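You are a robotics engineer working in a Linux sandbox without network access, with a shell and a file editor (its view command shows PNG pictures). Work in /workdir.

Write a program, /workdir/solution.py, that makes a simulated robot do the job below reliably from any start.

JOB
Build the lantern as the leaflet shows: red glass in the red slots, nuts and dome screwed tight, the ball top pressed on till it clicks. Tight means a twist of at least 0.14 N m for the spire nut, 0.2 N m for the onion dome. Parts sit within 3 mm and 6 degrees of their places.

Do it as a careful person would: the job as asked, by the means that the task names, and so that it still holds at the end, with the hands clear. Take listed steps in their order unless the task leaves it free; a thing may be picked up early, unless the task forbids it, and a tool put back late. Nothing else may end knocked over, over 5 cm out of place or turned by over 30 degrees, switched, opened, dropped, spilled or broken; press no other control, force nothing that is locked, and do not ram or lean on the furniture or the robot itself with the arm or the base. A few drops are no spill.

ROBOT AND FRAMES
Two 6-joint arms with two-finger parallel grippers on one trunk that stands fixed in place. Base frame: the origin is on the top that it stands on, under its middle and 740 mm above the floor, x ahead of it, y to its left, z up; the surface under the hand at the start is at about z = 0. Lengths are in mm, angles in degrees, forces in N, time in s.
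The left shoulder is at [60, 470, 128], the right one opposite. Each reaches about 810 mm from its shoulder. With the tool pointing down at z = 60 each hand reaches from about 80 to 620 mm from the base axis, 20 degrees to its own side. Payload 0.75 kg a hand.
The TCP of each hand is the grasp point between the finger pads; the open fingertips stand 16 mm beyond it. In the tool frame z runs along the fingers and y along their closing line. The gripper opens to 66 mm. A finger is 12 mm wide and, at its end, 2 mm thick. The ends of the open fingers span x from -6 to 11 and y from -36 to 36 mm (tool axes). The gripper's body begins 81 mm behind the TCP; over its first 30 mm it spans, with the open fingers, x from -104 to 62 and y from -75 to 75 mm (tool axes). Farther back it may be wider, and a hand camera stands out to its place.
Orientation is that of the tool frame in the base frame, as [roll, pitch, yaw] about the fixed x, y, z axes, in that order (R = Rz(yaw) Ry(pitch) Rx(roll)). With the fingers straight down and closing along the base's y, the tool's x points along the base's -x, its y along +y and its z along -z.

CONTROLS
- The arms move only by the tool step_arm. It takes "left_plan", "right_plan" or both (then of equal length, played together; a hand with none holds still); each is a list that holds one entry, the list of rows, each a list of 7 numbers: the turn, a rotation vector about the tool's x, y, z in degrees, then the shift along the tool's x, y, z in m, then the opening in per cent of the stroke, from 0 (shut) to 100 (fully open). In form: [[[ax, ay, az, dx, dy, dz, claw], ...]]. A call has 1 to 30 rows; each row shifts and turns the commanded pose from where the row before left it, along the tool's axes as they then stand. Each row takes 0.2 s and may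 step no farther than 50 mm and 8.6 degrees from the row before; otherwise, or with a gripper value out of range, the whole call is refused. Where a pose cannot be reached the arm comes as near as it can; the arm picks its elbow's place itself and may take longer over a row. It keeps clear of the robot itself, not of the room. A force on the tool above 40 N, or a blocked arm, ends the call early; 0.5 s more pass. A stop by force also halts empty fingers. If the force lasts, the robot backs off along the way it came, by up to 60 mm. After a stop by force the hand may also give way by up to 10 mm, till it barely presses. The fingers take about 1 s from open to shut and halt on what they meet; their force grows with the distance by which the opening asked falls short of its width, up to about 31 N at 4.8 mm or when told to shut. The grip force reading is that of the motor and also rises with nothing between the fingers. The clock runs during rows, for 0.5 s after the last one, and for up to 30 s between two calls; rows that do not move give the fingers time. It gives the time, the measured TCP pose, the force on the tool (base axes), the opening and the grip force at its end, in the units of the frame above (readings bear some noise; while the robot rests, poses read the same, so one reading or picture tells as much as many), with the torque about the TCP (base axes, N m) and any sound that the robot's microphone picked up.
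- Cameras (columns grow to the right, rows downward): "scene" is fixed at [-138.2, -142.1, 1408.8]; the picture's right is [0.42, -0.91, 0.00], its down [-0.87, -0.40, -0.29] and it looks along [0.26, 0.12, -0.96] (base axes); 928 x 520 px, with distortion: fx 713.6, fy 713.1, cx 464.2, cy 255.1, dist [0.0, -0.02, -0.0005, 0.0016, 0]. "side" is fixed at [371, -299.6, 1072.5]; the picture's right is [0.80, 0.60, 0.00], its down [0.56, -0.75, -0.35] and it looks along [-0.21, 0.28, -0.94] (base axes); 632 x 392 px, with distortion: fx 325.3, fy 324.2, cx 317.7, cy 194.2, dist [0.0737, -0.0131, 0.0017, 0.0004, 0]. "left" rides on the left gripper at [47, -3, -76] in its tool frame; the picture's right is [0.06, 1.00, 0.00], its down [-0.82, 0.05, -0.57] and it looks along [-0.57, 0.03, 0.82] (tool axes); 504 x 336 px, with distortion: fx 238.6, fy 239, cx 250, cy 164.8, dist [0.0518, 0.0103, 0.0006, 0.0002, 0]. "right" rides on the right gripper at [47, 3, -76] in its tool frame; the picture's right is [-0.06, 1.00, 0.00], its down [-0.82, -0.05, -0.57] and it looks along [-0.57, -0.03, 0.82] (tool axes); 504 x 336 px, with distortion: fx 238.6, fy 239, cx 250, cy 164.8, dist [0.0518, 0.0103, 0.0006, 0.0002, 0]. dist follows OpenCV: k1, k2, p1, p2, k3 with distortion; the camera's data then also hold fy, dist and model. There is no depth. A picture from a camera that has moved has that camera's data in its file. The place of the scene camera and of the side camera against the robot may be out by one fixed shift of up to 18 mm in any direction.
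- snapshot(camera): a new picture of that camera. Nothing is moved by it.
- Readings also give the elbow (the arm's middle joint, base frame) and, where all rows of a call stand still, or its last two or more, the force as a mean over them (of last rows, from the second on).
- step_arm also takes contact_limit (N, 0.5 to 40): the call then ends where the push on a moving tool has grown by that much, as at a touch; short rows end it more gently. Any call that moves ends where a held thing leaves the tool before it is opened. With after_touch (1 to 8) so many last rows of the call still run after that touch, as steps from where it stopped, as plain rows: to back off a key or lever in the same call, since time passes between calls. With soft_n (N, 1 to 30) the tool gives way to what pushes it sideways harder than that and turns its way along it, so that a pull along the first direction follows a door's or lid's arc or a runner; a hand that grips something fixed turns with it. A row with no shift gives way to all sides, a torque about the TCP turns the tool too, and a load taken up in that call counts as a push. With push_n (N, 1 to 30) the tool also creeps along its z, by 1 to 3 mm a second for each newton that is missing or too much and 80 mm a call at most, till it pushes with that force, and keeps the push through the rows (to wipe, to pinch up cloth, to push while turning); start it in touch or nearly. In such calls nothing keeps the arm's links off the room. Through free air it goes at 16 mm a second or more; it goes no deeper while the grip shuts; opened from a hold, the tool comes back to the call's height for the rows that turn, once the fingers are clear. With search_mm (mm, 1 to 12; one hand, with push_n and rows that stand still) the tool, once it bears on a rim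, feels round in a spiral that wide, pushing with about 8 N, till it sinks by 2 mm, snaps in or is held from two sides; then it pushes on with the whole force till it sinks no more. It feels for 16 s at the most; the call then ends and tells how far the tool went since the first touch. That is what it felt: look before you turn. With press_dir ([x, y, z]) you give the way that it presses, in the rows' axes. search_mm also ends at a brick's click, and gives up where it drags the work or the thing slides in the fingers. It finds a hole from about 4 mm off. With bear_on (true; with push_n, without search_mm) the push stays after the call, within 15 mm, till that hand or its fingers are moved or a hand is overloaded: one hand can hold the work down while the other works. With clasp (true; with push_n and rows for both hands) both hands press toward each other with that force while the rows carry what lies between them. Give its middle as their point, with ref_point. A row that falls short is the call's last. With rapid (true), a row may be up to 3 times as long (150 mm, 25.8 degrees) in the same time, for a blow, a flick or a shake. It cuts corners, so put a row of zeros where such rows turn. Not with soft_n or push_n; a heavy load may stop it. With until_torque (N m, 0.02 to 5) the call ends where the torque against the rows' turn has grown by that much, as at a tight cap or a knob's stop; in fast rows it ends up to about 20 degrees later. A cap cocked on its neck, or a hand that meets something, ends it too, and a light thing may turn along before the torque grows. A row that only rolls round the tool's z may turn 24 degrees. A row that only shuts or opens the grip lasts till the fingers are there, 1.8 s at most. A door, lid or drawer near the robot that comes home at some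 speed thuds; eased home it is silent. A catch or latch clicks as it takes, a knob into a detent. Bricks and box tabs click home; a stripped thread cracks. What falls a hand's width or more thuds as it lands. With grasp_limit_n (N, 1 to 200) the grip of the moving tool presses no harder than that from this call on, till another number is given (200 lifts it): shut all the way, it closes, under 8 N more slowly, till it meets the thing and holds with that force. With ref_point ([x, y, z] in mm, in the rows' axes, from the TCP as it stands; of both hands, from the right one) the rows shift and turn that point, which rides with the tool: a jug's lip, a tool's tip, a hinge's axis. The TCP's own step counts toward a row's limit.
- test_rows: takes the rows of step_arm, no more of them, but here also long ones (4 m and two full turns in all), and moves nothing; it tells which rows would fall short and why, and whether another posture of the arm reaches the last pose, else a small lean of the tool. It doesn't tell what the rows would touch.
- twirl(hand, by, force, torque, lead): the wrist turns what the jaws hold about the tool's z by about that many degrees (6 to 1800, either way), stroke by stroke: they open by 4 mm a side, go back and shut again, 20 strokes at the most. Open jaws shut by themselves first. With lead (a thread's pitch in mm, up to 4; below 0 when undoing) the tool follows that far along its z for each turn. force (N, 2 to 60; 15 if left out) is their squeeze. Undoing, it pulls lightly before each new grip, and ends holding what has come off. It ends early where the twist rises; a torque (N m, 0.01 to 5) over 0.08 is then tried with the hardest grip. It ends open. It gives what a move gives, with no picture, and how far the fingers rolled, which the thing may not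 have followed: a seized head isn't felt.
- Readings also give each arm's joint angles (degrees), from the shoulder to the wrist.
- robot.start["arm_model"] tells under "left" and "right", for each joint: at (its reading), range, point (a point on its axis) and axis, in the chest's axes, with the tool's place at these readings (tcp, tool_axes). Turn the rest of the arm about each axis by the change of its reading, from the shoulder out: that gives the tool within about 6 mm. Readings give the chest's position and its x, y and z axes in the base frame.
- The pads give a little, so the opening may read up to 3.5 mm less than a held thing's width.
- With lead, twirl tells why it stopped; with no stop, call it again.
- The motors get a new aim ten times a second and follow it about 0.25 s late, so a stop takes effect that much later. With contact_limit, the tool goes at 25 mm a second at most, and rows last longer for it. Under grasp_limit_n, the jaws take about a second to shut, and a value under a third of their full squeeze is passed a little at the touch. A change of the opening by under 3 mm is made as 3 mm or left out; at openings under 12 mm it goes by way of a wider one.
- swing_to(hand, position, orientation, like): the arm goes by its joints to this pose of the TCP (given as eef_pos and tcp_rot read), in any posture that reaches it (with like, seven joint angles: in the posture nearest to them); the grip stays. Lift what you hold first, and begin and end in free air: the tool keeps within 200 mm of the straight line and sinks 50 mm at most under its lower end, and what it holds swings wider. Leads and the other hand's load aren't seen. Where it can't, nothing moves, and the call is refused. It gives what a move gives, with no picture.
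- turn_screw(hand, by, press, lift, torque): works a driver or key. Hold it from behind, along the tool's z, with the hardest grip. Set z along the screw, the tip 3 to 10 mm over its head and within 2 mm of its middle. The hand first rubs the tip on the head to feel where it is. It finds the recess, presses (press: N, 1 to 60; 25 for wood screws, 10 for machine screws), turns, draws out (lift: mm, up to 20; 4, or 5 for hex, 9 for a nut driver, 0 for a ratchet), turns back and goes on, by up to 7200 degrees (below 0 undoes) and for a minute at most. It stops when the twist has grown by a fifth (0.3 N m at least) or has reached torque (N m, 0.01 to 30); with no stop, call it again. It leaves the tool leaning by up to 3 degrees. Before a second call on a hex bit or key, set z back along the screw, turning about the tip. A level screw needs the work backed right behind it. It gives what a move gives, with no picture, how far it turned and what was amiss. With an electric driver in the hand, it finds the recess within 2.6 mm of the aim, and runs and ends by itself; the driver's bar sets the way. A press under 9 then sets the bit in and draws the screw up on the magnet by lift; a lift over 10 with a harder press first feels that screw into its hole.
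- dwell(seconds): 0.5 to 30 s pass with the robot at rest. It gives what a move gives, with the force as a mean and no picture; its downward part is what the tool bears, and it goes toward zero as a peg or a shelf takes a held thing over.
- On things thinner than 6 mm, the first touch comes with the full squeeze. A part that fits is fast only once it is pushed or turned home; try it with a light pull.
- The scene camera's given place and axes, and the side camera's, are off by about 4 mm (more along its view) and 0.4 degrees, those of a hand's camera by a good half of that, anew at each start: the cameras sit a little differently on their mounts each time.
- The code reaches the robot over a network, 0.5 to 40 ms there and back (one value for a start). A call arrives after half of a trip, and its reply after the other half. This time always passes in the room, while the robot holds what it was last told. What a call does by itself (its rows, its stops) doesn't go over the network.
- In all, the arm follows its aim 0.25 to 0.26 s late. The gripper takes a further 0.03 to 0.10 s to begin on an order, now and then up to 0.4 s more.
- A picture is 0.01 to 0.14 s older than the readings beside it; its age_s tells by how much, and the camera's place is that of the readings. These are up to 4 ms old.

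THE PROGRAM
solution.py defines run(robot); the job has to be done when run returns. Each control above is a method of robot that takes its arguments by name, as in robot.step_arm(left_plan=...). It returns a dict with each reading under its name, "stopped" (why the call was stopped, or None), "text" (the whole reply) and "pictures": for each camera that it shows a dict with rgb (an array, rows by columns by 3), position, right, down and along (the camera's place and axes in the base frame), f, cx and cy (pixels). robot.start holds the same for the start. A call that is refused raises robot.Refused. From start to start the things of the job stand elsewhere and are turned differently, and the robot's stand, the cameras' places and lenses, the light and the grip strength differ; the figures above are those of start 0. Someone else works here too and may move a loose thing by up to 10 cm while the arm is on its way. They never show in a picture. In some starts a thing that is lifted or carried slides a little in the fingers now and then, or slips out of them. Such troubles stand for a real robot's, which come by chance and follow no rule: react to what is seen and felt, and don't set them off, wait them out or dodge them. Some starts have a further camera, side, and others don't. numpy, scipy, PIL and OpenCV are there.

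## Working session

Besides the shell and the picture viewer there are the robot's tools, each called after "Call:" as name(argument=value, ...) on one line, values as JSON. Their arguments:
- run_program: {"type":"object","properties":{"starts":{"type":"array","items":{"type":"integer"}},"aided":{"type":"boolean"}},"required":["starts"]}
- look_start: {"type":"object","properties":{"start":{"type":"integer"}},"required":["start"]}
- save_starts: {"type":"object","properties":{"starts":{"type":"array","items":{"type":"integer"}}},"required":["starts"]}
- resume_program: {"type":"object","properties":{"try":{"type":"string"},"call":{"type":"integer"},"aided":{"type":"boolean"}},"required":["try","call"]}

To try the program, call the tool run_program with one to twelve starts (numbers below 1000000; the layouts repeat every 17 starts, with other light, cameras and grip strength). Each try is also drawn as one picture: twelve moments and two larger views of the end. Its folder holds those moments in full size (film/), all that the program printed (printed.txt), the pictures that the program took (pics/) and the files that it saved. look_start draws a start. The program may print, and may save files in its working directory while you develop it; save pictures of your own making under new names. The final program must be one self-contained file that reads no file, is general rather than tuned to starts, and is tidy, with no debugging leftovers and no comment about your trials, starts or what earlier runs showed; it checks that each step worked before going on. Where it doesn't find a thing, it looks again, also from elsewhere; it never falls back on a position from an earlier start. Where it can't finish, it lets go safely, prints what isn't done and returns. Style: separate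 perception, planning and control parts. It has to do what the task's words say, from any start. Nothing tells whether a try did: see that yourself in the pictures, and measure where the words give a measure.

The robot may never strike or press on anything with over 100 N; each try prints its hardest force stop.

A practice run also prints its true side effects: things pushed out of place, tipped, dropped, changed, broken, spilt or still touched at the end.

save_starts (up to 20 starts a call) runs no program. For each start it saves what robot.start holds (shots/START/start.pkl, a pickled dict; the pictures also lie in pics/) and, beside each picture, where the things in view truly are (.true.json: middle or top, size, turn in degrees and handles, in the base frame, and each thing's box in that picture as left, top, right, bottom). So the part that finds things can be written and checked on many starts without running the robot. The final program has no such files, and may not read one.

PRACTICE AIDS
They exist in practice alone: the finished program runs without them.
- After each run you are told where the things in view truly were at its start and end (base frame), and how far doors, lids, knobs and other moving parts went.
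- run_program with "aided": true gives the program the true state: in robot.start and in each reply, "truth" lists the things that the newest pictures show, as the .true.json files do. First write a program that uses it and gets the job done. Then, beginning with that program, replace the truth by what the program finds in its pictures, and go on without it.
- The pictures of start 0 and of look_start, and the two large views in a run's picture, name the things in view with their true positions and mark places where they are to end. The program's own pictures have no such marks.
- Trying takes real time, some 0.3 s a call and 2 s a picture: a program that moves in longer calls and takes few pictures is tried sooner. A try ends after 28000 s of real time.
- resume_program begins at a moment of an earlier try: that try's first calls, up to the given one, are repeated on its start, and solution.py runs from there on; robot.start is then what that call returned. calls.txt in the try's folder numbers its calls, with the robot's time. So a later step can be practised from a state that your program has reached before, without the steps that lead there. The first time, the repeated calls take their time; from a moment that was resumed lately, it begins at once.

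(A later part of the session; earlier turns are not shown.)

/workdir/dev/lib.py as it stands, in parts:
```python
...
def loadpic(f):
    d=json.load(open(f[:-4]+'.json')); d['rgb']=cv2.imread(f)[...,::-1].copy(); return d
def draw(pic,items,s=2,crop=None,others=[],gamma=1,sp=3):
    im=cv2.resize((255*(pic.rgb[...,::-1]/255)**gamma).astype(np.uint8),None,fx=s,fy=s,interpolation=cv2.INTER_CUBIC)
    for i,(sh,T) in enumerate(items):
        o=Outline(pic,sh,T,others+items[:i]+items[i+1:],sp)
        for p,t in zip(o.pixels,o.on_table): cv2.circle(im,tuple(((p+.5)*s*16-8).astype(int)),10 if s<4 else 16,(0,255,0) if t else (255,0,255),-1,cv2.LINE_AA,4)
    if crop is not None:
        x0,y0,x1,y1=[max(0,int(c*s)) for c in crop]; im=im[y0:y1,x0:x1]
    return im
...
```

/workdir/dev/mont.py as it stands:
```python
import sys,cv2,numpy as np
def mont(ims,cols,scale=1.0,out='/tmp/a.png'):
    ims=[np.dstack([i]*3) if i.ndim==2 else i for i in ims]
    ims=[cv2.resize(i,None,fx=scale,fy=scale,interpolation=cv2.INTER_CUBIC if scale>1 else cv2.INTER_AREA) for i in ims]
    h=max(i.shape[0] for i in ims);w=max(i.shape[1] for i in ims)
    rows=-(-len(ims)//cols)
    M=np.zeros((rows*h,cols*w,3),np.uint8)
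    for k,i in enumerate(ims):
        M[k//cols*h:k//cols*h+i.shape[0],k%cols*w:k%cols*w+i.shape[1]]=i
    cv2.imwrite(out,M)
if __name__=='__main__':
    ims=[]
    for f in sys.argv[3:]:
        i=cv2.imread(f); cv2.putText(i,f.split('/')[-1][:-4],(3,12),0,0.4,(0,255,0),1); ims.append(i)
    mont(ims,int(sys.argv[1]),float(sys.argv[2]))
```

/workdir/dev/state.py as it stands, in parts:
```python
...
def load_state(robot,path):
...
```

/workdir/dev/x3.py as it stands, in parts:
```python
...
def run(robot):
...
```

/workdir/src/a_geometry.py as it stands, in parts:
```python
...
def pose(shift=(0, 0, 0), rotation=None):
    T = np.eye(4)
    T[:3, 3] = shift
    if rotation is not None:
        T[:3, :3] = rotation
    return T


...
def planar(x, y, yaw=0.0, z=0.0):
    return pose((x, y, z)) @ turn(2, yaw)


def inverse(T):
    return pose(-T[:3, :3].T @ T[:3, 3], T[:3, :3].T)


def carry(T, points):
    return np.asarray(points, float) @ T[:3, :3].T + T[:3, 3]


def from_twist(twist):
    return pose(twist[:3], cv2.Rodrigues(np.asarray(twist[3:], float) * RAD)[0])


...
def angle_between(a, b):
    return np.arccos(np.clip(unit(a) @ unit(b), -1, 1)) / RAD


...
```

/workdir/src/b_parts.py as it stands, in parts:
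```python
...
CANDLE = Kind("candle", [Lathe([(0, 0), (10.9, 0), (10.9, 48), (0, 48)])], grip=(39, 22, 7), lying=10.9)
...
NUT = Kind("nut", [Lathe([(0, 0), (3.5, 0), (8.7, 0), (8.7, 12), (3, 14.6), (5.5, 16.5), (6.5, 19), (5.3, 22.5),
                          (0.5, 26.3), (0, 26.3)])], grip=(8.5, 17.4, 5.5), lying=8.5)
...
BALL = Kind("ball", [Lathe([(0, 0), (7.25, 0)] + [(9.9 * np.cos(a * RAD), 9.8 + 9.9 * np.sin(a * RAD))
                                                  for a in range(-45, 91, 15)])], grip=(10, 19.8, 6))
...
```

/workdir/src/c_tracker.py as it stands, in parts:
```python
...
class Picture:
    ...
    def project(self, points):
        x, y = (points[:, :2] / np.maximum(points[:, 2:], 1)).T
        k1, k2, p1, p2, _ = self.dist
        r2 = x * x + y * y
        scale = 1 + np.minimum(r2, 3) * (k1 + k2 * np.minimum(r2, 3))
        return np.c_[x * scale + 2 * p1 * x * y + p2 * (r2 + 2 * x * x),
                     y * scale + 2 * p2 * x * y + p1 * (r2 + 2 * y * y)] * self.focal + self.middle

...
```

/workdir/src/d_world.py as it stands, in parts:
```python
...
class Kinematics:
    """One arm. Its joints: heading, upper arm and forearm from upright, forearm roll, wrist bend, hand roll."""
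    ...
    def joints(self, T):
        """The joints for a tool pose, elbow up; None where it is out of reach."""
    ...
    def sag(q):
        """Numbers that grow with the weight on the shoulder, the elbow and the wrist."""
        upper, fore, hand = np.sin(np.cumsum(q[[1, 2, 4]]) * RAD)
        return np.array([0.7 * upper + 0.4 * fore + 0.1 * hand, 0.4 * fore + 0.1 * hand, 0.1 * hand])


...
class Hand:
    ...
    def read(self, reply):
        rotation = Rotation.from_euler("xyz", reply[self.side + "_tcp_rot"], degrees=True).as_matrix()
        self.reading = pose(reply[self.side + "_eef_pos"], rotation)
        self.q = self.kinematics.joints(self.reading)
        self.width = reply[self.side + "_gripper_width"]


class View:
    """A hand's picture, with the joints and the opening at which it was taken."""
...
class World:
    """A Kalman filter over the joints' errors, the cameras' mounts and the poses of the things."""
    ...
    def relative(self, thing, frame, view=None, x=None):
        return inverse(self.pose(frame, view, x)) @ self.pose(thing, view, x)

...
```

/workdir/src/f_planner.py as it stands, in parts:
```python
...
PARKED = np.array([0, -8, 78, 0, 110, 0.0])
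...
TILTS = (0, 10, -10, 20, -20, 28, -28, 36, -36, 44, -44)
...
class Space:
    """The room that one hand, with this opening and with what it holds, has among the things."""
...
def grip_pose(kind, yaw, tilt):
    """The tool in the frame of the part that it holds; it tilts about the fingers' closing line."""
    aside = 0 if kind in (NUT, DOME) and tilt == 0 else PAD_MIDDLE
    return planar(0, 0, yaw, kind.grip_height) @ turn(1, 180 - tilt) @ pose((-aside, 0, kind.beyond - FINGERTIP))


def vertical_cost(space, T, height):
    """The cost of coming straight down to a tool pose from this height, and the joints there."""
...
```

View /tmp/a.png

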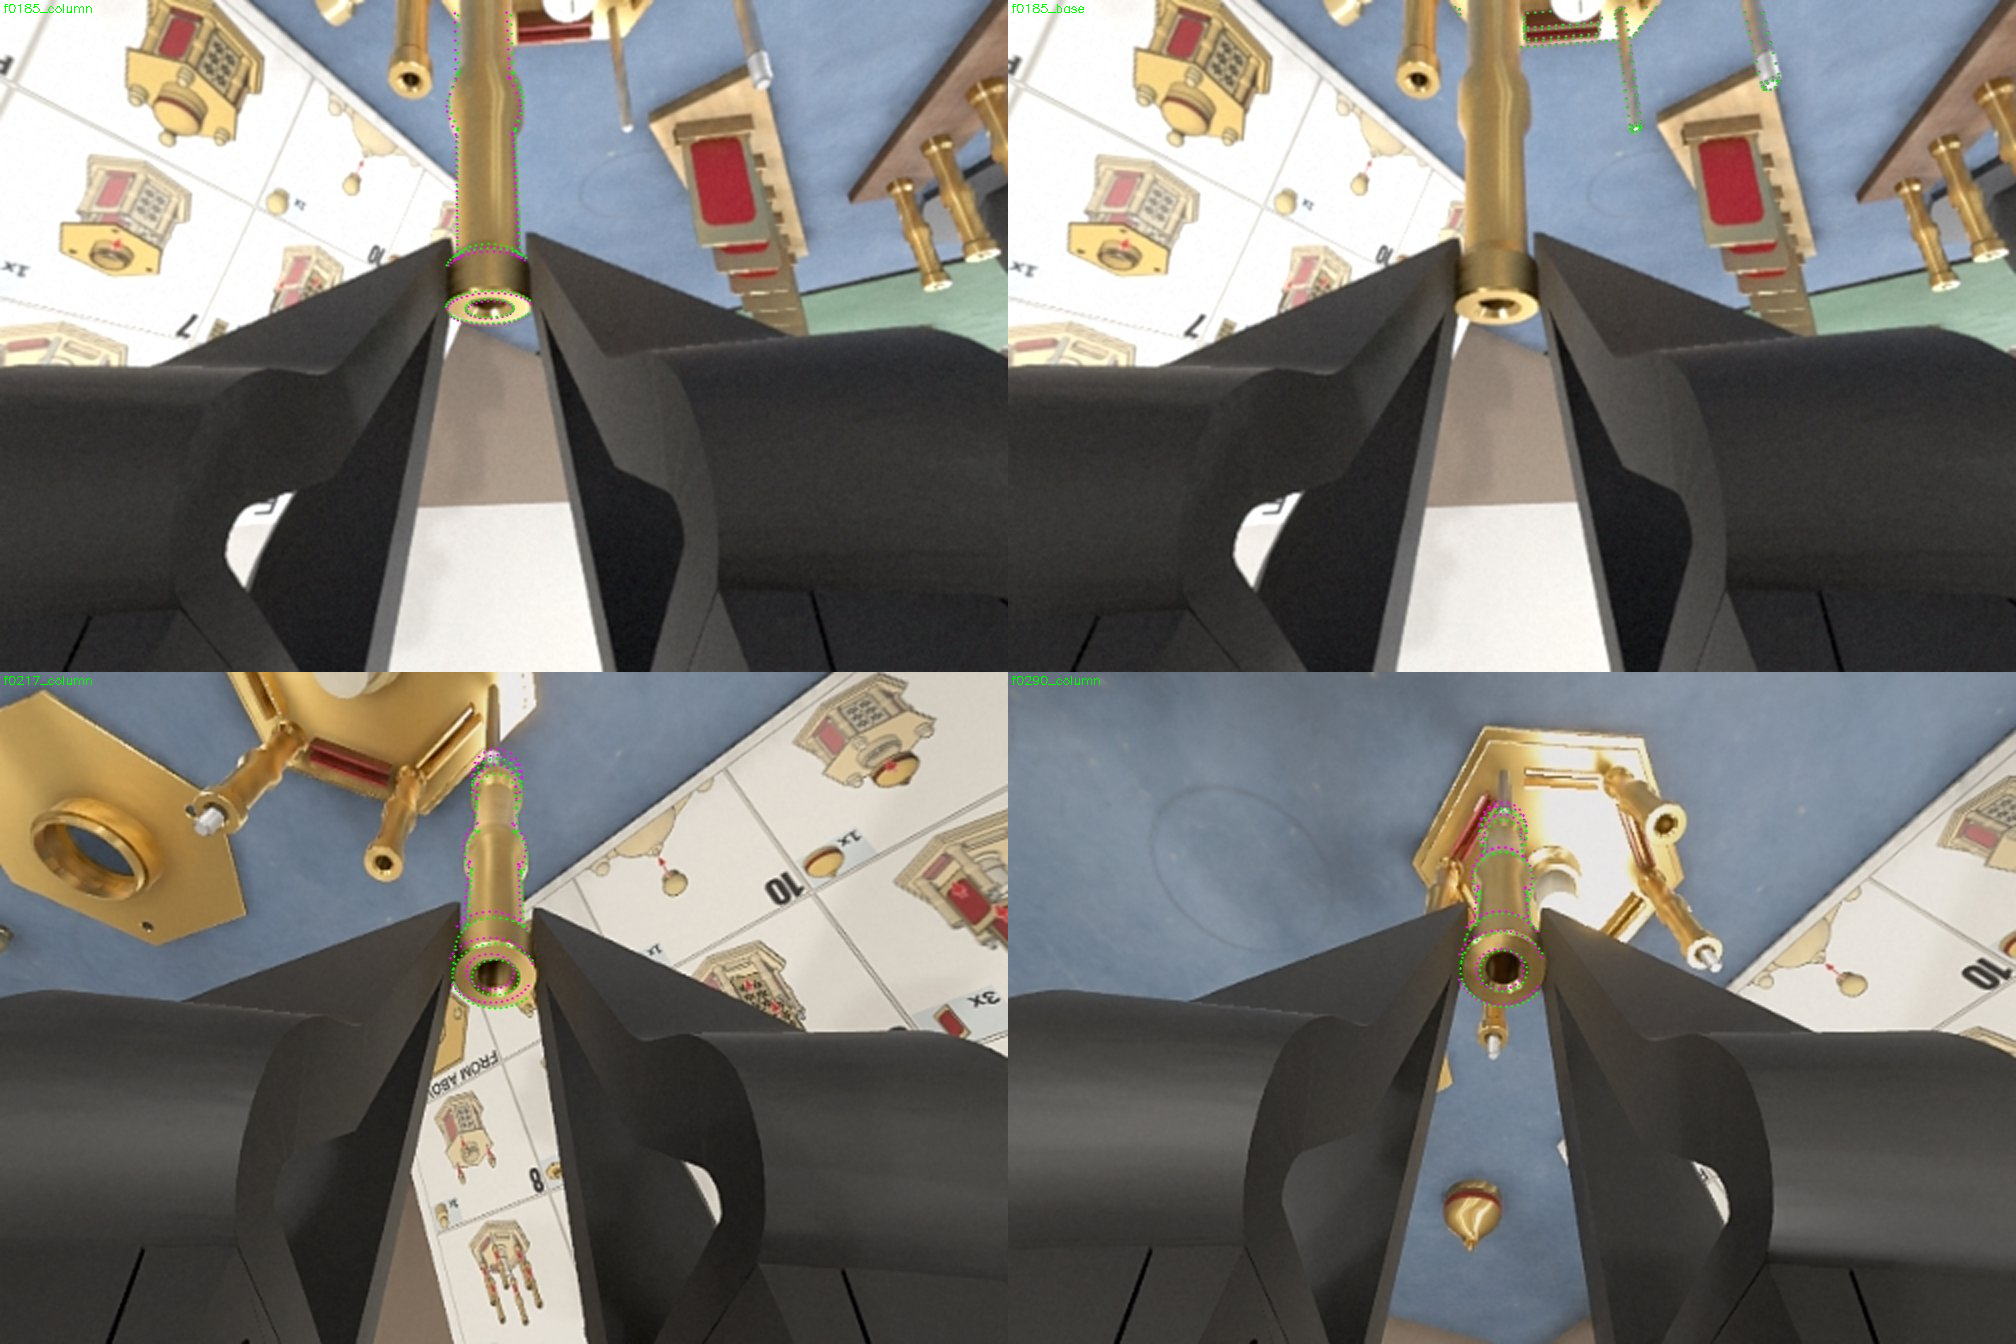

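```bash
cd /workdir/dev; export OMP_NUM_THREADS=1 OPENBLAS_NUM_THREADS=1; cat >> lib.py <<'E'
def joint_log(run):
    """per hand: list of (n, t, q_cmd rows, q_read, width, options)"""
    s=int(run.split('start')[1].split('_')[0]); st=pickle.load(open(f'/workdir/shots/{s%17}/start.pkl','rb')); W=World(st)
    L=pickle.load(open(f'/workdir/runs/{run}/log.pkl','rb')); out={'left':[],'right':[]}; cmd={}
    for n,name,k,o in L:
        for h,H in W.hands.items():
            if name=='swing_to' and k['hand']==h: cmd[h]=pose(k['position'],Rotation.from_euler('xyz',k['orientation'],degrees=True).as_matrix())
            if name=='step_arm' and h+'_plan' in k and h in cmd:
                qs=[H.kinematics.joints(cmd[h])]
                for r in k[h+'_plan'][0]:
                    cmd[h]=cmd[h]@from_twist(np.r_[np.array(r[3:6])*1000,r[:3]]); qs.append(H.kinematics.joints(cmd[h]))
                H.read(o)
                if not o['stopped'] and all(q is not None for q in qs): out[h].append((n,o['t'],np.array(qs),H.q.copy(),H.width,o))
    return out,W
E
cat > t15.py <<'E'
from lib import *
out,W=joint_log(sys.argv[1]); h=sys.argv[2]; a,b=int(sys.argv[3]),int(sys.argv[4]); prev=None
for n,t,qs,q,w,o in out[h]:
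    if a<=n<=b: print(n,len(qs)-1,'dcmd',qs[-1]-qs[0],'dq',q-prev,'e',qs[-1]-q, 'q',q.round(0) if len(qs)>6 else '')
    prev=q
E
python3 t15.py 007_start0 left 204 227; python3 t15.py 007_start0 right 175 194
```

```text
204 13 dcmd [-72.22  -5.64  40.04  -1.64 -44.18   8.2 ] dq [-71.24  -5.95  40.55  -2.04 -44.27   8.39] e [-0.57 -1.25  0.02  0.14 -0.22 -0.53] q [-71. -14. 118.  -3.  66.   7.]
206 4 dcmd [ 0.31  2.7   4.52 -0.16 -6.61  0.55] dq [-0.3   1.21  4.24  0.09 -6.18 -0.19] e [ 0.04  0.25  0.3  -0.1  -0.65  0.21] q 
207 3 dcmd [ 0.01  1.14  1.72 -0.1  -2.9   0.21] dq [ 0.08  1.    1.8  -0.1  -2.8   0.24] e [-0.03  0.38  0.21 -0.11 -0.75  0.18] q 
208 1 dcmd [-0.04  0.61  0.68 -0.05 -1.33  0.06] dq [-0.04  0.53  0.75 -0.03 -1.28  0.03] e [-0.03  0.46  0.14 -0.12 -0.8   0.21] q 
210 2 dcmd [0. 0. 0. 0. 0. 0.] dq [-0.01 -0.01  0.21 -0.02 -0.3   0.01] e [-0.02  0.47 -0.07 -0.11 -0.5   0.2 ] q 
211 3 dcmd [ 0.02 -4.3  -5.49  0.25  8.25 -0.48] dq [ 0.45 -2.77 -4.43 -0.26  7.86  0.25] e [-0.45 -1.06 -1.13  0.4  -0.11 -0.52] q 
212 13 dcmd [ 17.66  57.7  -90.4    2.95  34.94 -15.89] dq [ 17.2   57.71 -91.56   3.03  35.6  -16.16] e [ 0.01 -1.08  0.04  0.32 -0.77 -0.26] q [-54.  44.  29.   0.  99.  -9.]
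213 2 dcmd [ 0.   -1.55  5.83 -0.01 -4.28 -0.09] dq [ 0.01 -0.99  4.93 -0.02 -4.45  0.02] e [ 0.   -1.64  0.94  0.33 -0.6  -0.37] q 
214 2 dcmd [ 0.06 -0.48 -0.48  0.14  0.44 -0.16] dq [ 0.01 -0.24  0.42  0.03 -0.28 -0.09] e [ 0.06 -1.88  0.03  0.43  0.12 -0.44] q 
215 2 dcmd [ 0.05 -0.34 -0.69  0.12  0.55 -0.11] dq [ 0.03  0.01 -0.15  0.04  0.56 -0.08] e [ 0.08 -2.23 -0.51  0.51  0.11 -0.47] q 
216 2 dcmd [ 0.02 -0.09 -0.98  0.11  0.42 -0.06] dq [-0.   -0.04 -1.43  0.67  0.97 -0.41] e [ 0.1  -2.28 -0.05 -0.05 -0.43 -0.12] q 
218 1 dcmd [-0.2   0.64 -0.47  0.33  0.91 -0.12] dq [ 0.01 -0.02  0.    0.05  0.33  0.01] e [-0.11 -1.61 -0.53  0.23  0.14 -0.25] q 
219 1 dcmd [-0.21 -0.55  1.73 -0.05 -1.32 -0.03] dq [-0.33  0.03  1.01  0.08 -0.72 -0.24] e [ 0.02 -2.19  0.19  0.11 -0.46 -0.05] q 
220 1 dcmd [ 0.04 -0.32  0.52 -0.1  -0.47  0.17] dq [-0.01  0.08  0.31  0.   -0.39 -0.02] e [ 0.06 -2.59  0.39  0.01 -0.53  0.14] q 
221 1 dcmd [ 0.04 -0.38  0.33 -0.1  -0.22  0.18] dq [ 0.02 -0.12  0.43 -0.04 -0.22  0.11] e [ 0.09 -2.85  0.29 -0.06 -0.53  0.21] q 
222 1 dcmd [-0.   -0.25  0.32 -0.02 -0.3   0.09] dq [-0.01  0.05 -0.11 -0.02 -0.04  0.28] e [ 0.1  -3.15  0.72 -0.06 -0.79  0.01] q 
223 1 dcmd [-0.05 -0.2   0.39  0.1  -0.25 -0.11] dq [-0.   -0.51  1.25 -0.   -0.75 -0.02] e [ 0.05 -2.84 -0.14  0.05 -0.29 -0.09] q 
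224 1 dcmd [-0.05  0.07 -0.06  0.1  -0.07 -0.11] dq [-0.   -0.04  0.07  0.   -0.03 -0.  ] e [ 0.   -2.72 -0.28  0.15 -0.33 -0.19] q 
225 1 dcmd [-0.05  0.11 -0.12  0.1  -0.04 -0.11] dq [ 0.    0.02 -0.09  0.    0.07  0.  ] e [-0.04 -2.64 -0.31  0.26 -0.44 -0.31] q 
226 3 dcmd [-0.05 -0.72  3.47  0.1  -2.8  -0.21] dq [-0.   -0.05  2.36  0.06 -2.4  -0.33] e [-0.09 -3.3   0.8   0.3  -0.84 -0.18] q 
227 14 dcmd [ -0.    -0.88  21.54   0.13 -20.64  -0.78] dq [  0.03  -2.84  22.26   0.1  -21.86  -0.36] e [-0.12 -1.35  0.08  0.34  0.37 -0.6 ] q [-54.  39.  60.   1.  70. -10.]
175 11 dcmd [ 30.01  17.21 -19.31  -1.28 -10.64   3.25] dq [ 30.18  14.3  -18.04  -1.38 -10.95   3.68] e [-0.16  0.11 -1.95 -0.02  0.33 -0.26] q [85. 50. 42.  0. 53. -3.]
177 4 dcmd [-0.09  0.34  5.58  0.01 -5.54 -0.12] dq [-0.06  0.55  4.25 -0.02 -5.4  -0.04] e [-0.2  -0.1  -0.62  0.01  0.2  -0.34] q 
178 2 dcmd [-0.16  0.41  0.76  0.09 -1.38 -0.28] dq [-0.1   0.56  0.4   0.09 -1.06 -0.14] e [-0.26 -0.25 -0.26  0.01 -0.12 -0.48] q 
179 1 dcmd [-0.09  0.06  0.75  0.03 -0.97 -0.18] dq [-0.2   0.18  0.33  0.38 -0.51 -0.92] e [-0.16 -0.38  0.16 -0.34 -0.58  0.26] q 
181 2 dcmd [0. 0. 0. 0. 0. 0.] dq [-0.01  0.04  0.16 -0.49 -0.32  0.42] e [-0.15 -0.42 -0.    0.15 -0.26 -0.16] q 
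182 3 dcmd [ 0.15 -2.41 -5.54 -0.16  6.23  0.17] dq [ 0.02 -0.02 -4.23  0.02  5.86  0.06] e [-0.02 -2.81 -1.31 -0.03  0.11 -0.05] q 
183 15 dcmd [-25.87 -35.18  37.06  -0.54  -0.15   1.16] dq [-26.19 -36.79  35.75  -0.28   0.44   0.69] e [ 0.3  -1.2  -0.   -0.3  -0.47  0.42] q [59. 15. 79.  0. 52. -3.]
184 3 dcmd [ 0.    0.69  2.78 -0.02 -3.01  0.03] dq [ 0.16  0.01  2.56 -0.28 -2.98  0.24] e [ 0.14 -0.52  0.22 -0.03 -0.5   0.21] q 
186 1 dcmd [ 0.31  0.49  0.21 -1.08 -0.61  0.64] dq [ 0.08  0.31  0.21 -0.32 -0.33  0.11] e [ 0.37 -0.35  0.23 -0.79 -0.78  0.73] q 
187 1 dcmd [ 0.18  0.05  0.07 -0.38 -0.47  0.39] dq [ 0.19  0.01  0.41 -0.38 -0.84  0.27] e [ 0.35 -0.31 -0.12 -0.78 -0.41  0.86] q 
188 1 dcmd [ 0.09 -0.09 -0.08 -0.21 -0.02  0.26] dq [ 0.05  0.02 -0.02 -0.1  -0.    0.02] e [ 0.39 -0.42 -0.18 -0.89 -0.44  1.09] q 
189 1 dcmd [ 0.07 -0.1  -0.03 -0.18 -0.06  0.27] dq [ 0.34 -0.03  0.04 -0.85 -0.1   1.18] e [ 0.12 -0.49 -0.25 -0.22 -0.39  0.17] q 
190 1 dcmd [-0.13 -0.11  0.02  0.3  -0.08 -0.43] dq [ 0.01  0.02 -0.   -0.01 -0.01  0.01] e [-0.01 -0.62 -0.23  0.08 -0.46 -0.27] q 
191 1 dcmd [-0.13 -0.12  0.05  0.31 -0.1  -0.44] dq [ 0.04 -0.    0.01  0.01 -0.02 -0.3 ] e [-0.19 -0.73 -0.19  0.38 -0.54 -0.41] q 
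192 1 dcmd [-0.14 -0.11  0.08  0.24 -0.12 -0.22] dq [-0.09 -0.01  0.01  0.4  -0.09 -0.26] e [-0.23 -0.83 -0.11  0.21 -0.57 -0.36] q 
193 1 dcmd [-0.13 -0.13  0.14  0.09 -0.13 -0.14] dq [-0.06  0.01 -0.01  0.1   0.01 -0.03] e [-0.3  -0.96  0.04  0.21 -0.71 -0.47] q 
194 3 dcmd [-0.1   0.14  2.01  0.01 -2.27 -0.06] dq [-0.18 -0.28  1.33  0.23 -3.16 -0.35] e [-0.23 -0.55  0.72 -0.02  0.18 -0.18] q 
```

```bash
cd /workdir/dev; export OMP_NUM_THREADS=1 OPENBLAS_NUM_THREADS=1; cat > t16.py <<'E'
from lib import *
import re
for run in ('007_start0','007_start2','007_start5'):
    out,W=joint_log(run)
    txt=open(f'/workdir/runs/{run}/printed.txt').read()
    bad={int(m) for m in re.findall(r'\[(\d+) \d+s\] (?:sink|wriggle)',txt)}
    for h in out:
        rows=[];prev=None
        for n,t,qs,q,w,o in out[h]:
            if prev is not None and n not in bad:
                # last motion of the command
                d=np.diff(qs,axis=0); nz=[i for i in range(len(d)) if np.abs(d[i]).max()>1e-3]
                if nz:
                    k=nz[-1]; last=qs[k+1]-qs[max(k-2,0)]
                    rows.append((q,qs[-1]-q,last,q-prev,d[k]))
            prev=q
        q,e,last,dq,d1=map(np.array,zip(*rows)); load=np.array([Kinematics.sag(x) for x in q])
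        s=f'{run} {h:5s}'
        for j in range(6):
            s+=f'\n   j{j}'
            for sg in (1,-1):
                m=(sg*last[:,j]>0.3)&(sg*dq[:,j]>0.3)&(sg*d1[:,j]>0)&(np.abs(d1[:,j])<1.5)
                if m.sum()<3: s+=' | -'; continue
                A=np.c_[np.ones(m.sum()),load[m,0]] if j==1 else np.ones((m.sum(),1))
                c=np.linalg.lstsq(A,e[m,j],rcond=None)[0]; s+=f' | {sg:+d} n{m.sum():3d} {c} sd {np.std(e[m,j]-A@c):.2f}'
        print(s)
E
python3 t16.py
```

```text
007_start0 left 
   j0 | +1 n 10 [0.24] sd 0.29 | -1 n  8 [-0.08] sd 0.14
   j1 | +1 n 23 [ 0.48 -0.98] sd 0.26 | -1 n 14 [-0.92 -1.68] sd 0.31
   j2 | +1 n 33 [0.17] sd 0.30 | -1 n 14 [-0.96] sd 0.39
   j3 | +1 n  3 [0.27] sd 0.04 | -1 n  6 [-0.22] sd 0.18
   j4 | +1 n 13 [0.13] sd 0.24 | -1 n 31 [-0.43] sd 0.41
   j5 | +1 n 10 [0.03] sd 0.47 | -1 n 10 [-0.28] sd 0.12
007_start0 right
   j0 | +1 n 13 [0.16] sd 0.19 | -1 n 11 [-0.02] sd 0.25
   j1 | +1 n 20 [ 0.34 -0.62] sd 0.26 | -1 n 11 [-0.83 -2.2 ] sd 0.14
   j2 | +1 n 28 [0.08] sd 0.42 | -1 n 15 [-0.8] sd 0.60
   j3 | +1 n  7 [0.4] sd 0.19 | -1 n 10 [-0.39] sd 0.29
   j4 | +1 n 13 [0.11] sd 0.26 | -1 n 29 [-0.24] sd 0.35
   j5 | +1 n  8 [0.15] sd 0.27 | -1 n  7 [-0.13] sd 0.25
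007_start2 left 
   j0 | +1 n  7 [0.08] sd 0.12 | -1 n  5 [-0.06] sd 0.16
   j1 | +1 n  8 [ 0.29 -0.89] sd 0.23 | -1 n  6 [-0.36 -2.63] sd 0.13
   j2 | +1 n  7 [-0.11] sd 0.20 | -1 n  4 [-0.74] sd 0.42
   j3 | +1 n  6 [0.13] sd 0.29 | -1 n  4 [-0.26] sd 0.13
   j4 | +1 n  7 [0.27] sd 0.33 | -1 n  7 [-0.21] sd 0.14
   j5 | - | -
007_start2 right
   j0 | +1 n 15 [0.11] sd 0.16 | -1 n 10 [-0.11] sd 0.26
   j1 | +1 n 22 [ 0.48 -1.01] sd 0.39 | -1 n 10 [-0.96 -1.87] sd 0.12
   j2 | +1 n 17 [0.28] sd 0.27 | -1 n 13 [-0.37] sd 0.38
   j3 | +1 n 12 [0.31] sd 0.19 | -1 n  6 [-0.38] sd 0.21
   j4 | +1 n 11 [-0.06] sd 0.32 | -1 n 15 [-0.42] sd 0.28
   j5 | +1 n  8 [0.14] sd 0.19 | -1 n  4 [-0.2] sd 0.18
007_start5 left 
   j0 | +1 n  7 [-0.] sd 0.15 | -1 n 12 [-0.23] sd 0.16
   j1 | +1 n 18 [ 0.11 -0.46] sd 0.22 | -1 n 15 [-1.05 -1.94] sd 0.20
   j2 | +1 n 28 [0.22] sd 0.26 | -1 n  7 [-0.74] sd 0.47
   j3 | +1 n  6 [0.18] sd 0.19 | -1 n  5 [-0.18] sd 0.25
   j4 | +1 n 10 [0.15] sd 0.18 | -1 n 21 [-0.23] sd 0.24
   j5 | +1 n  8 [0.07] sd 0.24 | -1 n 10 [-0.29] sd 0.18
007_start5 right
   j0 | +1 n 10 [0.22] sd 0.10 | -1 n 10 [-0.08] sd 0.07
   j1 | +1 n 26 [-0.   -0.42] sd 0.19 | -1 n 17 [-0.93 -1.86] sd 0.28
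   j2 | +1 n 29 [-0.06] sd 0.32 | -1 n 18 [-0.99] sd 0.35
   j3 | +1 n 10 [0.07] sd 0.28 | -1 n 12 [-0.31] sd 0.19
   j4 | +1 n 13 [0.37] sd 0.25 | -1 n 28 [-0.15] sd 0.29
   j5 | +1 n  9 [0.29] sd 0.14 | -1 n 12 [0.01] sd 0.22
```

```bash
cd /workdir/dev; export OMP_NUM_THREADS=1 OPENBLAS_NUM_THREADS=1; cat >> lib.py <<'E'
_T={'n':0}
exec(open('/workdir/dev/state.py').read())
def load_views(W,run,ns=None):
    D=f'/workdir/runs/{run}'; V={}
    widths={n:o for n,_,_,o in pickle.load(open(D+'/log.pkl','rb'))}
    for f in sorted(glob.glob(D+'/pics/*.png')):
        h=f[:-4].split('_')[-1]; n=int(f.split('/')[-1].split('_')[0])
        if h in W.hands and n and (ns is None or n in ns):
            v=View(W.hands[h],loadpic(f)); v.n=n; v.width=widths[max(k for k in widths if k<=n)][h+'_gripper_width']; V[n]=v
    return V
E
ls ../runs/007_start5/pics | tail -8 | tr '\n' ' '; cat > t17.py <<'E'
from lib import *
L,ex=load_state(None,'/workdir/runs/007_start2/state_socket.pkl'); W=L.world
for h in W.hands.values(): h.q=PARKED.copy()
c=[t for t in W.things if t.kind is CANDLE][0]; base=W.things[0]; h=W.hands['right']
print(h.kinematics.__dict__, W.pose(c)[:3,3])
tk=Space(W,h,CANDLE.opening,[c],alone=True); lv=Space(W,h,34,[c],alone=True)
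for tilt in TILTS:
    print(tilt,[y for y in range(0,360,15) if tk.joints(W.pose(c)@grip_pose(CANDLE,y,tilt)) is not None],[y for y in range(0,360,15) if vertical_cost(tk,W.pose(c)@grip_pose(CANDLE,y,tilt),45)[0]<99],[y for y in range(0,360,15) if vertical_cost(lv,W.pose(base)@planar(0,0,0,28)@grip_pose(CANDLE,y,tilt),45)[0]<99])
print(h.kinematics.joints(W.pose(c)@grip_pose(CANDLE,45,0)))
E
python3 t17.py; cd ../runs/007_start5; python3 ../../dev/mont.py 2 1 f0286_column_rack.jpg f0307_column.jpg
```

```text
322_left.json 322_left.png 326_left.json 326_left.png 332_left.json 332_left.png 344_left.json 344_left.png {'shoulder': array([  59.9, -470. ,  127.8]), 'upper': np.float64(305.8877245003467), 'fore': np.float64(299.96683149975104), 'hand': np.float64(199.72055477591687)} [ 41.71 -18.68  10.9 ]
0 [] [] [0, 15, 30, 45, 60, 75, 90, 105, 120, 135, 165, 180, 195, 210, 225, 240, 255, 270, 285, 300, 315, 330, 345]
10 [] [] [0, 30, 45, 60, 75, 90, 120, 165, 180, 195, 210, 240, 270, 285, 300, 315, 330]
-10 [] [] [0, 15, 30, 45, 75, 90, 105, 120, 135, 165, 195, 210, 225, 240, 255, 270, 285, 315, 330, 345]
20 [] [] []
-20 [] [] [0, 15, 105, 120, 135, 225, 240, 255, 345]
28 [] [] []
-28 [] [] [120, 240]
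36 [] [] []
-36 [] [] []
44 [] [] []
-44 [] [] []
None
```

View /tmp/a.png

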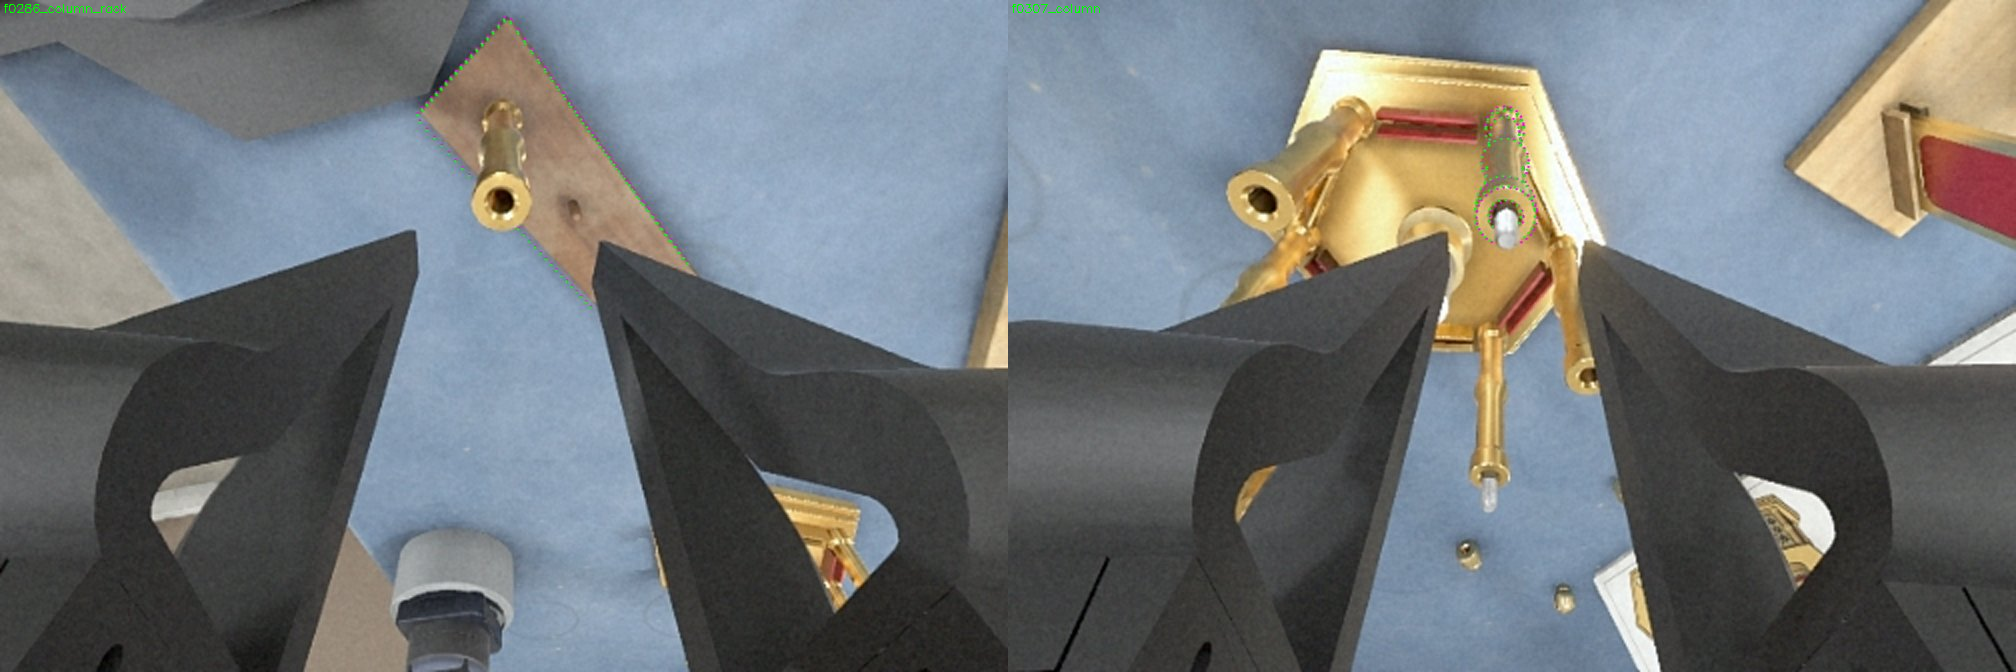

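```bash
cd /workdir; grep "spot\|identify\|fit.*\(candle\|ball\|nut\)" runs/007_start2/printed.txt | cut -c1-200; grep "spot\|identify" runs/007_start5/printed.txt | cut -c1-200; ls runs/007_start2/pics | grep png | sed -n 30,60p | tr '\n' ' '; head -c 1500 runs/007_start2/calls.txt | tail -c 600
```

```text
[63 110s] spot 0.97 [395.   -95.    13.75]
[68 135s] identify [395.   -95.    13.75] [('socket', (0.87), 1), ('candle', (0.61), 0), ('candle', (0.62), 1), ('dome', (0.45), 1), ('ball', (0.48), 1), ('nut', (0.5), 0), ('nut', (0.46), 1)]
[68 135s] spot 0.97 [437.5 -17.5   8.5]
[72 140s] identify [437.5 -17.5   8.5] [('candle', (0.47), 1), ('candle', (0.42), 0), ('dome', (0.14), 1), ('ball', (0.61), 1), ('nut', (0.77), 0), ('nut', (0.63), 1)]
[72 140s] fit 70 nut match 0.43 n 77 cost 0.98 d [ 0.05  1.61 -0.82  4.22 -0.02 -0.  ]
[72 140s] fit 72 nut match 0.40 n 75 cost 0.63 d [-0.15  0.05  0.07 -0.54 -0.07  0.  ]
[72 140s] spot 0.98 [447.5 147.5   8.5]
[77 153s] identify [447.5 147.5   8.5] [('candle', (0.44), 1), ('candle', (0.43), 0), ('dome', (0.16), 1), ('ball', (0.63), 1), ('nut', (0.76), 0), ('nut', (0.62), 1)]
[77 153s] fit 77 nut match 0.51 n 69 cost 1.32 d [-0.36  1.34 -0.77 -1.01  0.03 -0.  ]
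[77 153s] fit 75 nut match 0.60 n 70 cost 13.56 d [-1.   -0.98 -0.47 -0.07 -0.09  0.03]
[77 153s] spot 0.97 [ 387.5 -177.5    8.5]
[82 164s] identify [ 387.5 -177.5    8.5] [('candle', (0.42), 1), ('candle', (0.4), 0), ('dome', (0.13), 1), ('ball', (0.7), 1), ('nut', (0.76), 0), ('nut', (0.69), 1)]
[82 164s] fit 82 nut match 0.36 n 70 cost 0.43 d [-0.02  0.97 -0.81  1.35 -0.03 -0.  ]
[82 164s] fit 80 nut match 0.36 n 79 cost 1.82 d [ 0.07 -0.55  0.02 -0.28 -0.06 -0.01]
[82 164s] spot 1.00 [ 145.   -110.      9.85]
[86 172s] identify [ 145.   -110.      9.85] [('candle', (0.37), 1), ('candle', (0.32), 0), ('dome', (0.13), 1), ('ball', (0.82), 1)]
[86 172s] fit 86 ball match 0.52 n 40 cost 0.42 d [-0.89 -0.96 -0.02  0.   -0.01  0.01]
[86 172s] fit 84 ball match 0.69 n 32 cost 24.39 d [0.3  2.02 1.08 0.03 0.01 0.06]
[86 172s] spot 0.62 [ 32.5 -17.5  10.9]
[90 180s] identify [ 32.5 -17.5  10.9] [('candle', (0.67), 0), ('candle', (0.59), 1), ('dome', (0.56), 1)]
[90 180s] fit 90 candle match 0.18 n 53 cost 3.19 d [-0.11  0.2   2.68 11.79  0.01 -0.01]
[90 180s] fit 88 candle match 0.12 n 86 cost 7.46 d [-0.07 -3.78 -3.93 -4.9  -0.01 -0.  ]
[90 180s] spot 0.92 [ 160.  -347.5    8.5]
[94 187s] identify [ 160.  -347.5    8.5] [('dome', (0.35), 1)]
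[94 187s] spot 0.69 [ 145. -380.   24.]
[98 193s] identify [ 145. -380.   24.] [('dome', (0.29), 1)]
[98 193s] spot 0.88 [ 430.   -402.5    27.25]
[102 201s] identify [ 430.   -402.5    27.25] [('dome', (0.91), 1)]
[63 101s] spot 0.99 [ 395.   -122.5     9.85]
[68 128s] identify [ 395.   -122.5     9.85] [('socket', (0.55), 1), ('candle', (0.95), 1), ('candle', (0.55), 0), ('dome', (0.38), 1), ('ball', (0.52), 1), ('nut', (0.56), 0), ('nut', (0.53), 1)]
[68 128s] spot 0.96 [477.5 -75.    8.5]
[72 134s] identify [477.5 -75.    8.5] [('socket', (0.38), 1), ('dome', (0.15), 1), ('ball', (0.69), 1), ('nut', (0.79), 0), ('nut', (0.66), 1)]
[72 134s] spot 0.96 [ 482.5 -132.5    8.5]
[76 139s] identify [ 482.5 -132.5    8.5] [('socket', (0.4), 1), ('dome', (0.19), 1), ('ball', (0.66), 1), ('nut', (0.79), 0), ('nut', (0.63), 1)]
[76 139s] spot 0.95 [ 425.   -270.      9.85]
[80 144s] identify [ 425.   -270.      9.85] [('socket', (0.37), 1), ('dome', (0.15), 1), ('ball', (0.65), 1), ('nut', (0.81), 0), ('nut', (0.66), 1)]
[80 144s] spot 0.91 [ 535.   -280.     13.15]
[84 152s] identify [ 535.   -280.     13.15] [('socket', (0.29), 1), ('dome', (0.11), 1), ('ball', (0.87), 1)]
[84 152s] spot 0.90 [ 520.   -417.5    13.75]
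[88 158s] identify [ 520.   -417.5    13.75] [('socket', (0.92), 1), ('dome', (0.52), 1)]
[88 158s] spot 0.94 [ 340.   -437.5    27.25]
[92 162s] identify [ 340.   -437.5    27.25] [('dome', (0.95), 1)]
072_left.png 074_left.png 077_left.png 079_left.png 083_right.png 085_right.png 088_right.png 090_right.png 094_left.png 096_left.png 100_right.png 102_right.png 105_right.png 107_right.png 109_right.png 112_right.png 114_right.png 116_right.png 118_right.png 121_right.png 123_right.png 125_right.png 128_right.png 138_right.png 144_right.png 156_right.png  82.9 s snapshot
50 85.8 s step_arm
51 85.9 s snapshot
52 89.7 s step_arm
53 89.7 s snapshot
54 92.6 s step_arm
55 92.7 s snapshot
56 98.4 s step_arm
57 98.4 s snapshot
58 103.2 s step_arm
59 103.2 s snapshot
60 106.5 s step_arm
61 106.5 s snapshot
62 109.7 s step_arm
63 109.7 s snapshot
64 128.6 s step_arm
65 132.2 s step_arm
66 132.3 s snapshot
67 134.9 s step_arm
68 134.9 s snapshot
69 137.6 s step_arm
70 137.6 s snapshot
71 140.2 s step_arm
72 140.3 s snapshot
73 145.7 s step_arm
74 149.3 s step_arm
75 149.4 s snapshot
76 152.8 s step_arm
77 152.9 s snapshot
78 157.8 s step_arm
79 161.2 s 
```

```bash
cd /workdir/dev; export OMP_NUM_THREADS=1 OPENBLAS_NUM_THREADS=1; python3 - <<'E'
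s=open('lib.py').read()
s=s[:s.index('def load_views')]+'''def load_views(W,run,ns=None):
    D=f'/workdir/runs/{run}'; V={}
    log={n:o for n,_,_,o in pickle.load(open(D+'/log.pkl','rb'))}
    calls=[int(l.split()[0]) for l in open(D+'/calls.txt') if 'snapshot' in l]
    files=sorted([f for f in glob.glob(D+'/pics/*.png') if '/000_' not in f],key=lambda f:int(f.split('/')[-1].split('_')[0]))
    for n,f in zip(calls[::-1],files[::-1]):
        h=f[:-4].split('_')[-1]
        if h in W.hands and (ns is None or n in ns):
            v=View(W.hands[h],loadpic(f)); v.n=n; v.width=log[max(k for k in log if k<=n)][h+'_gripper_width']; V[n]=v
    return V
def crop_at(W,v,t,r=28,s=7,shape=None,T=None,dots=True):
    T=W.relative(t,v.hand.camera,v) if T is None else T; sh=shape or t.kind.shape; c=v.picture.project(carry(T,sh.centre)[None])[0]
    return draw(v.picture,[(sh,T)] if dots else [],s,(c[0]-r,c[1]-r,c[0]+r,c[1]+r),gamma=.8)
'''
open('lib.py','w').write(s)
E
cat > t18.py <<'E'
from lib import *
import re
ims=[]
for run in ('007_start0','007_start5'):
    L,ex=load_state(None,f'/workdir/runs/{run}/state_found.pkl'); W=L.world
    txt=open(f'/workdir/runs/{run}/printed.txt').read()
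    for kind in (NUT,BALL):
        ns=[int(n) for n in re.findall(rf'fit (\d+) {kind.name} ',txt)]; V=load_views(W,run,ns)
        for n in ns:
            v=V[n]; t=min([t for t in W.things if t.kind is kind],key=lambda t:angle_between(W.relative(t,v.hand.camera,v)[:3,3],np.array([-.33,0,1.])@np.zeros((3,3))+inverse(v.hand.camera.rest)[:3,:3]@np.array([-.33,0,1])))
            ims.append(crop_at(W,v,t,26,6,dots=n%2==0 and False))
            ims.append(crop_at(W,v,t,26,6))
mont(ims[:24],6,1)
E
python3 t18.py
```

```text
(no output)
```

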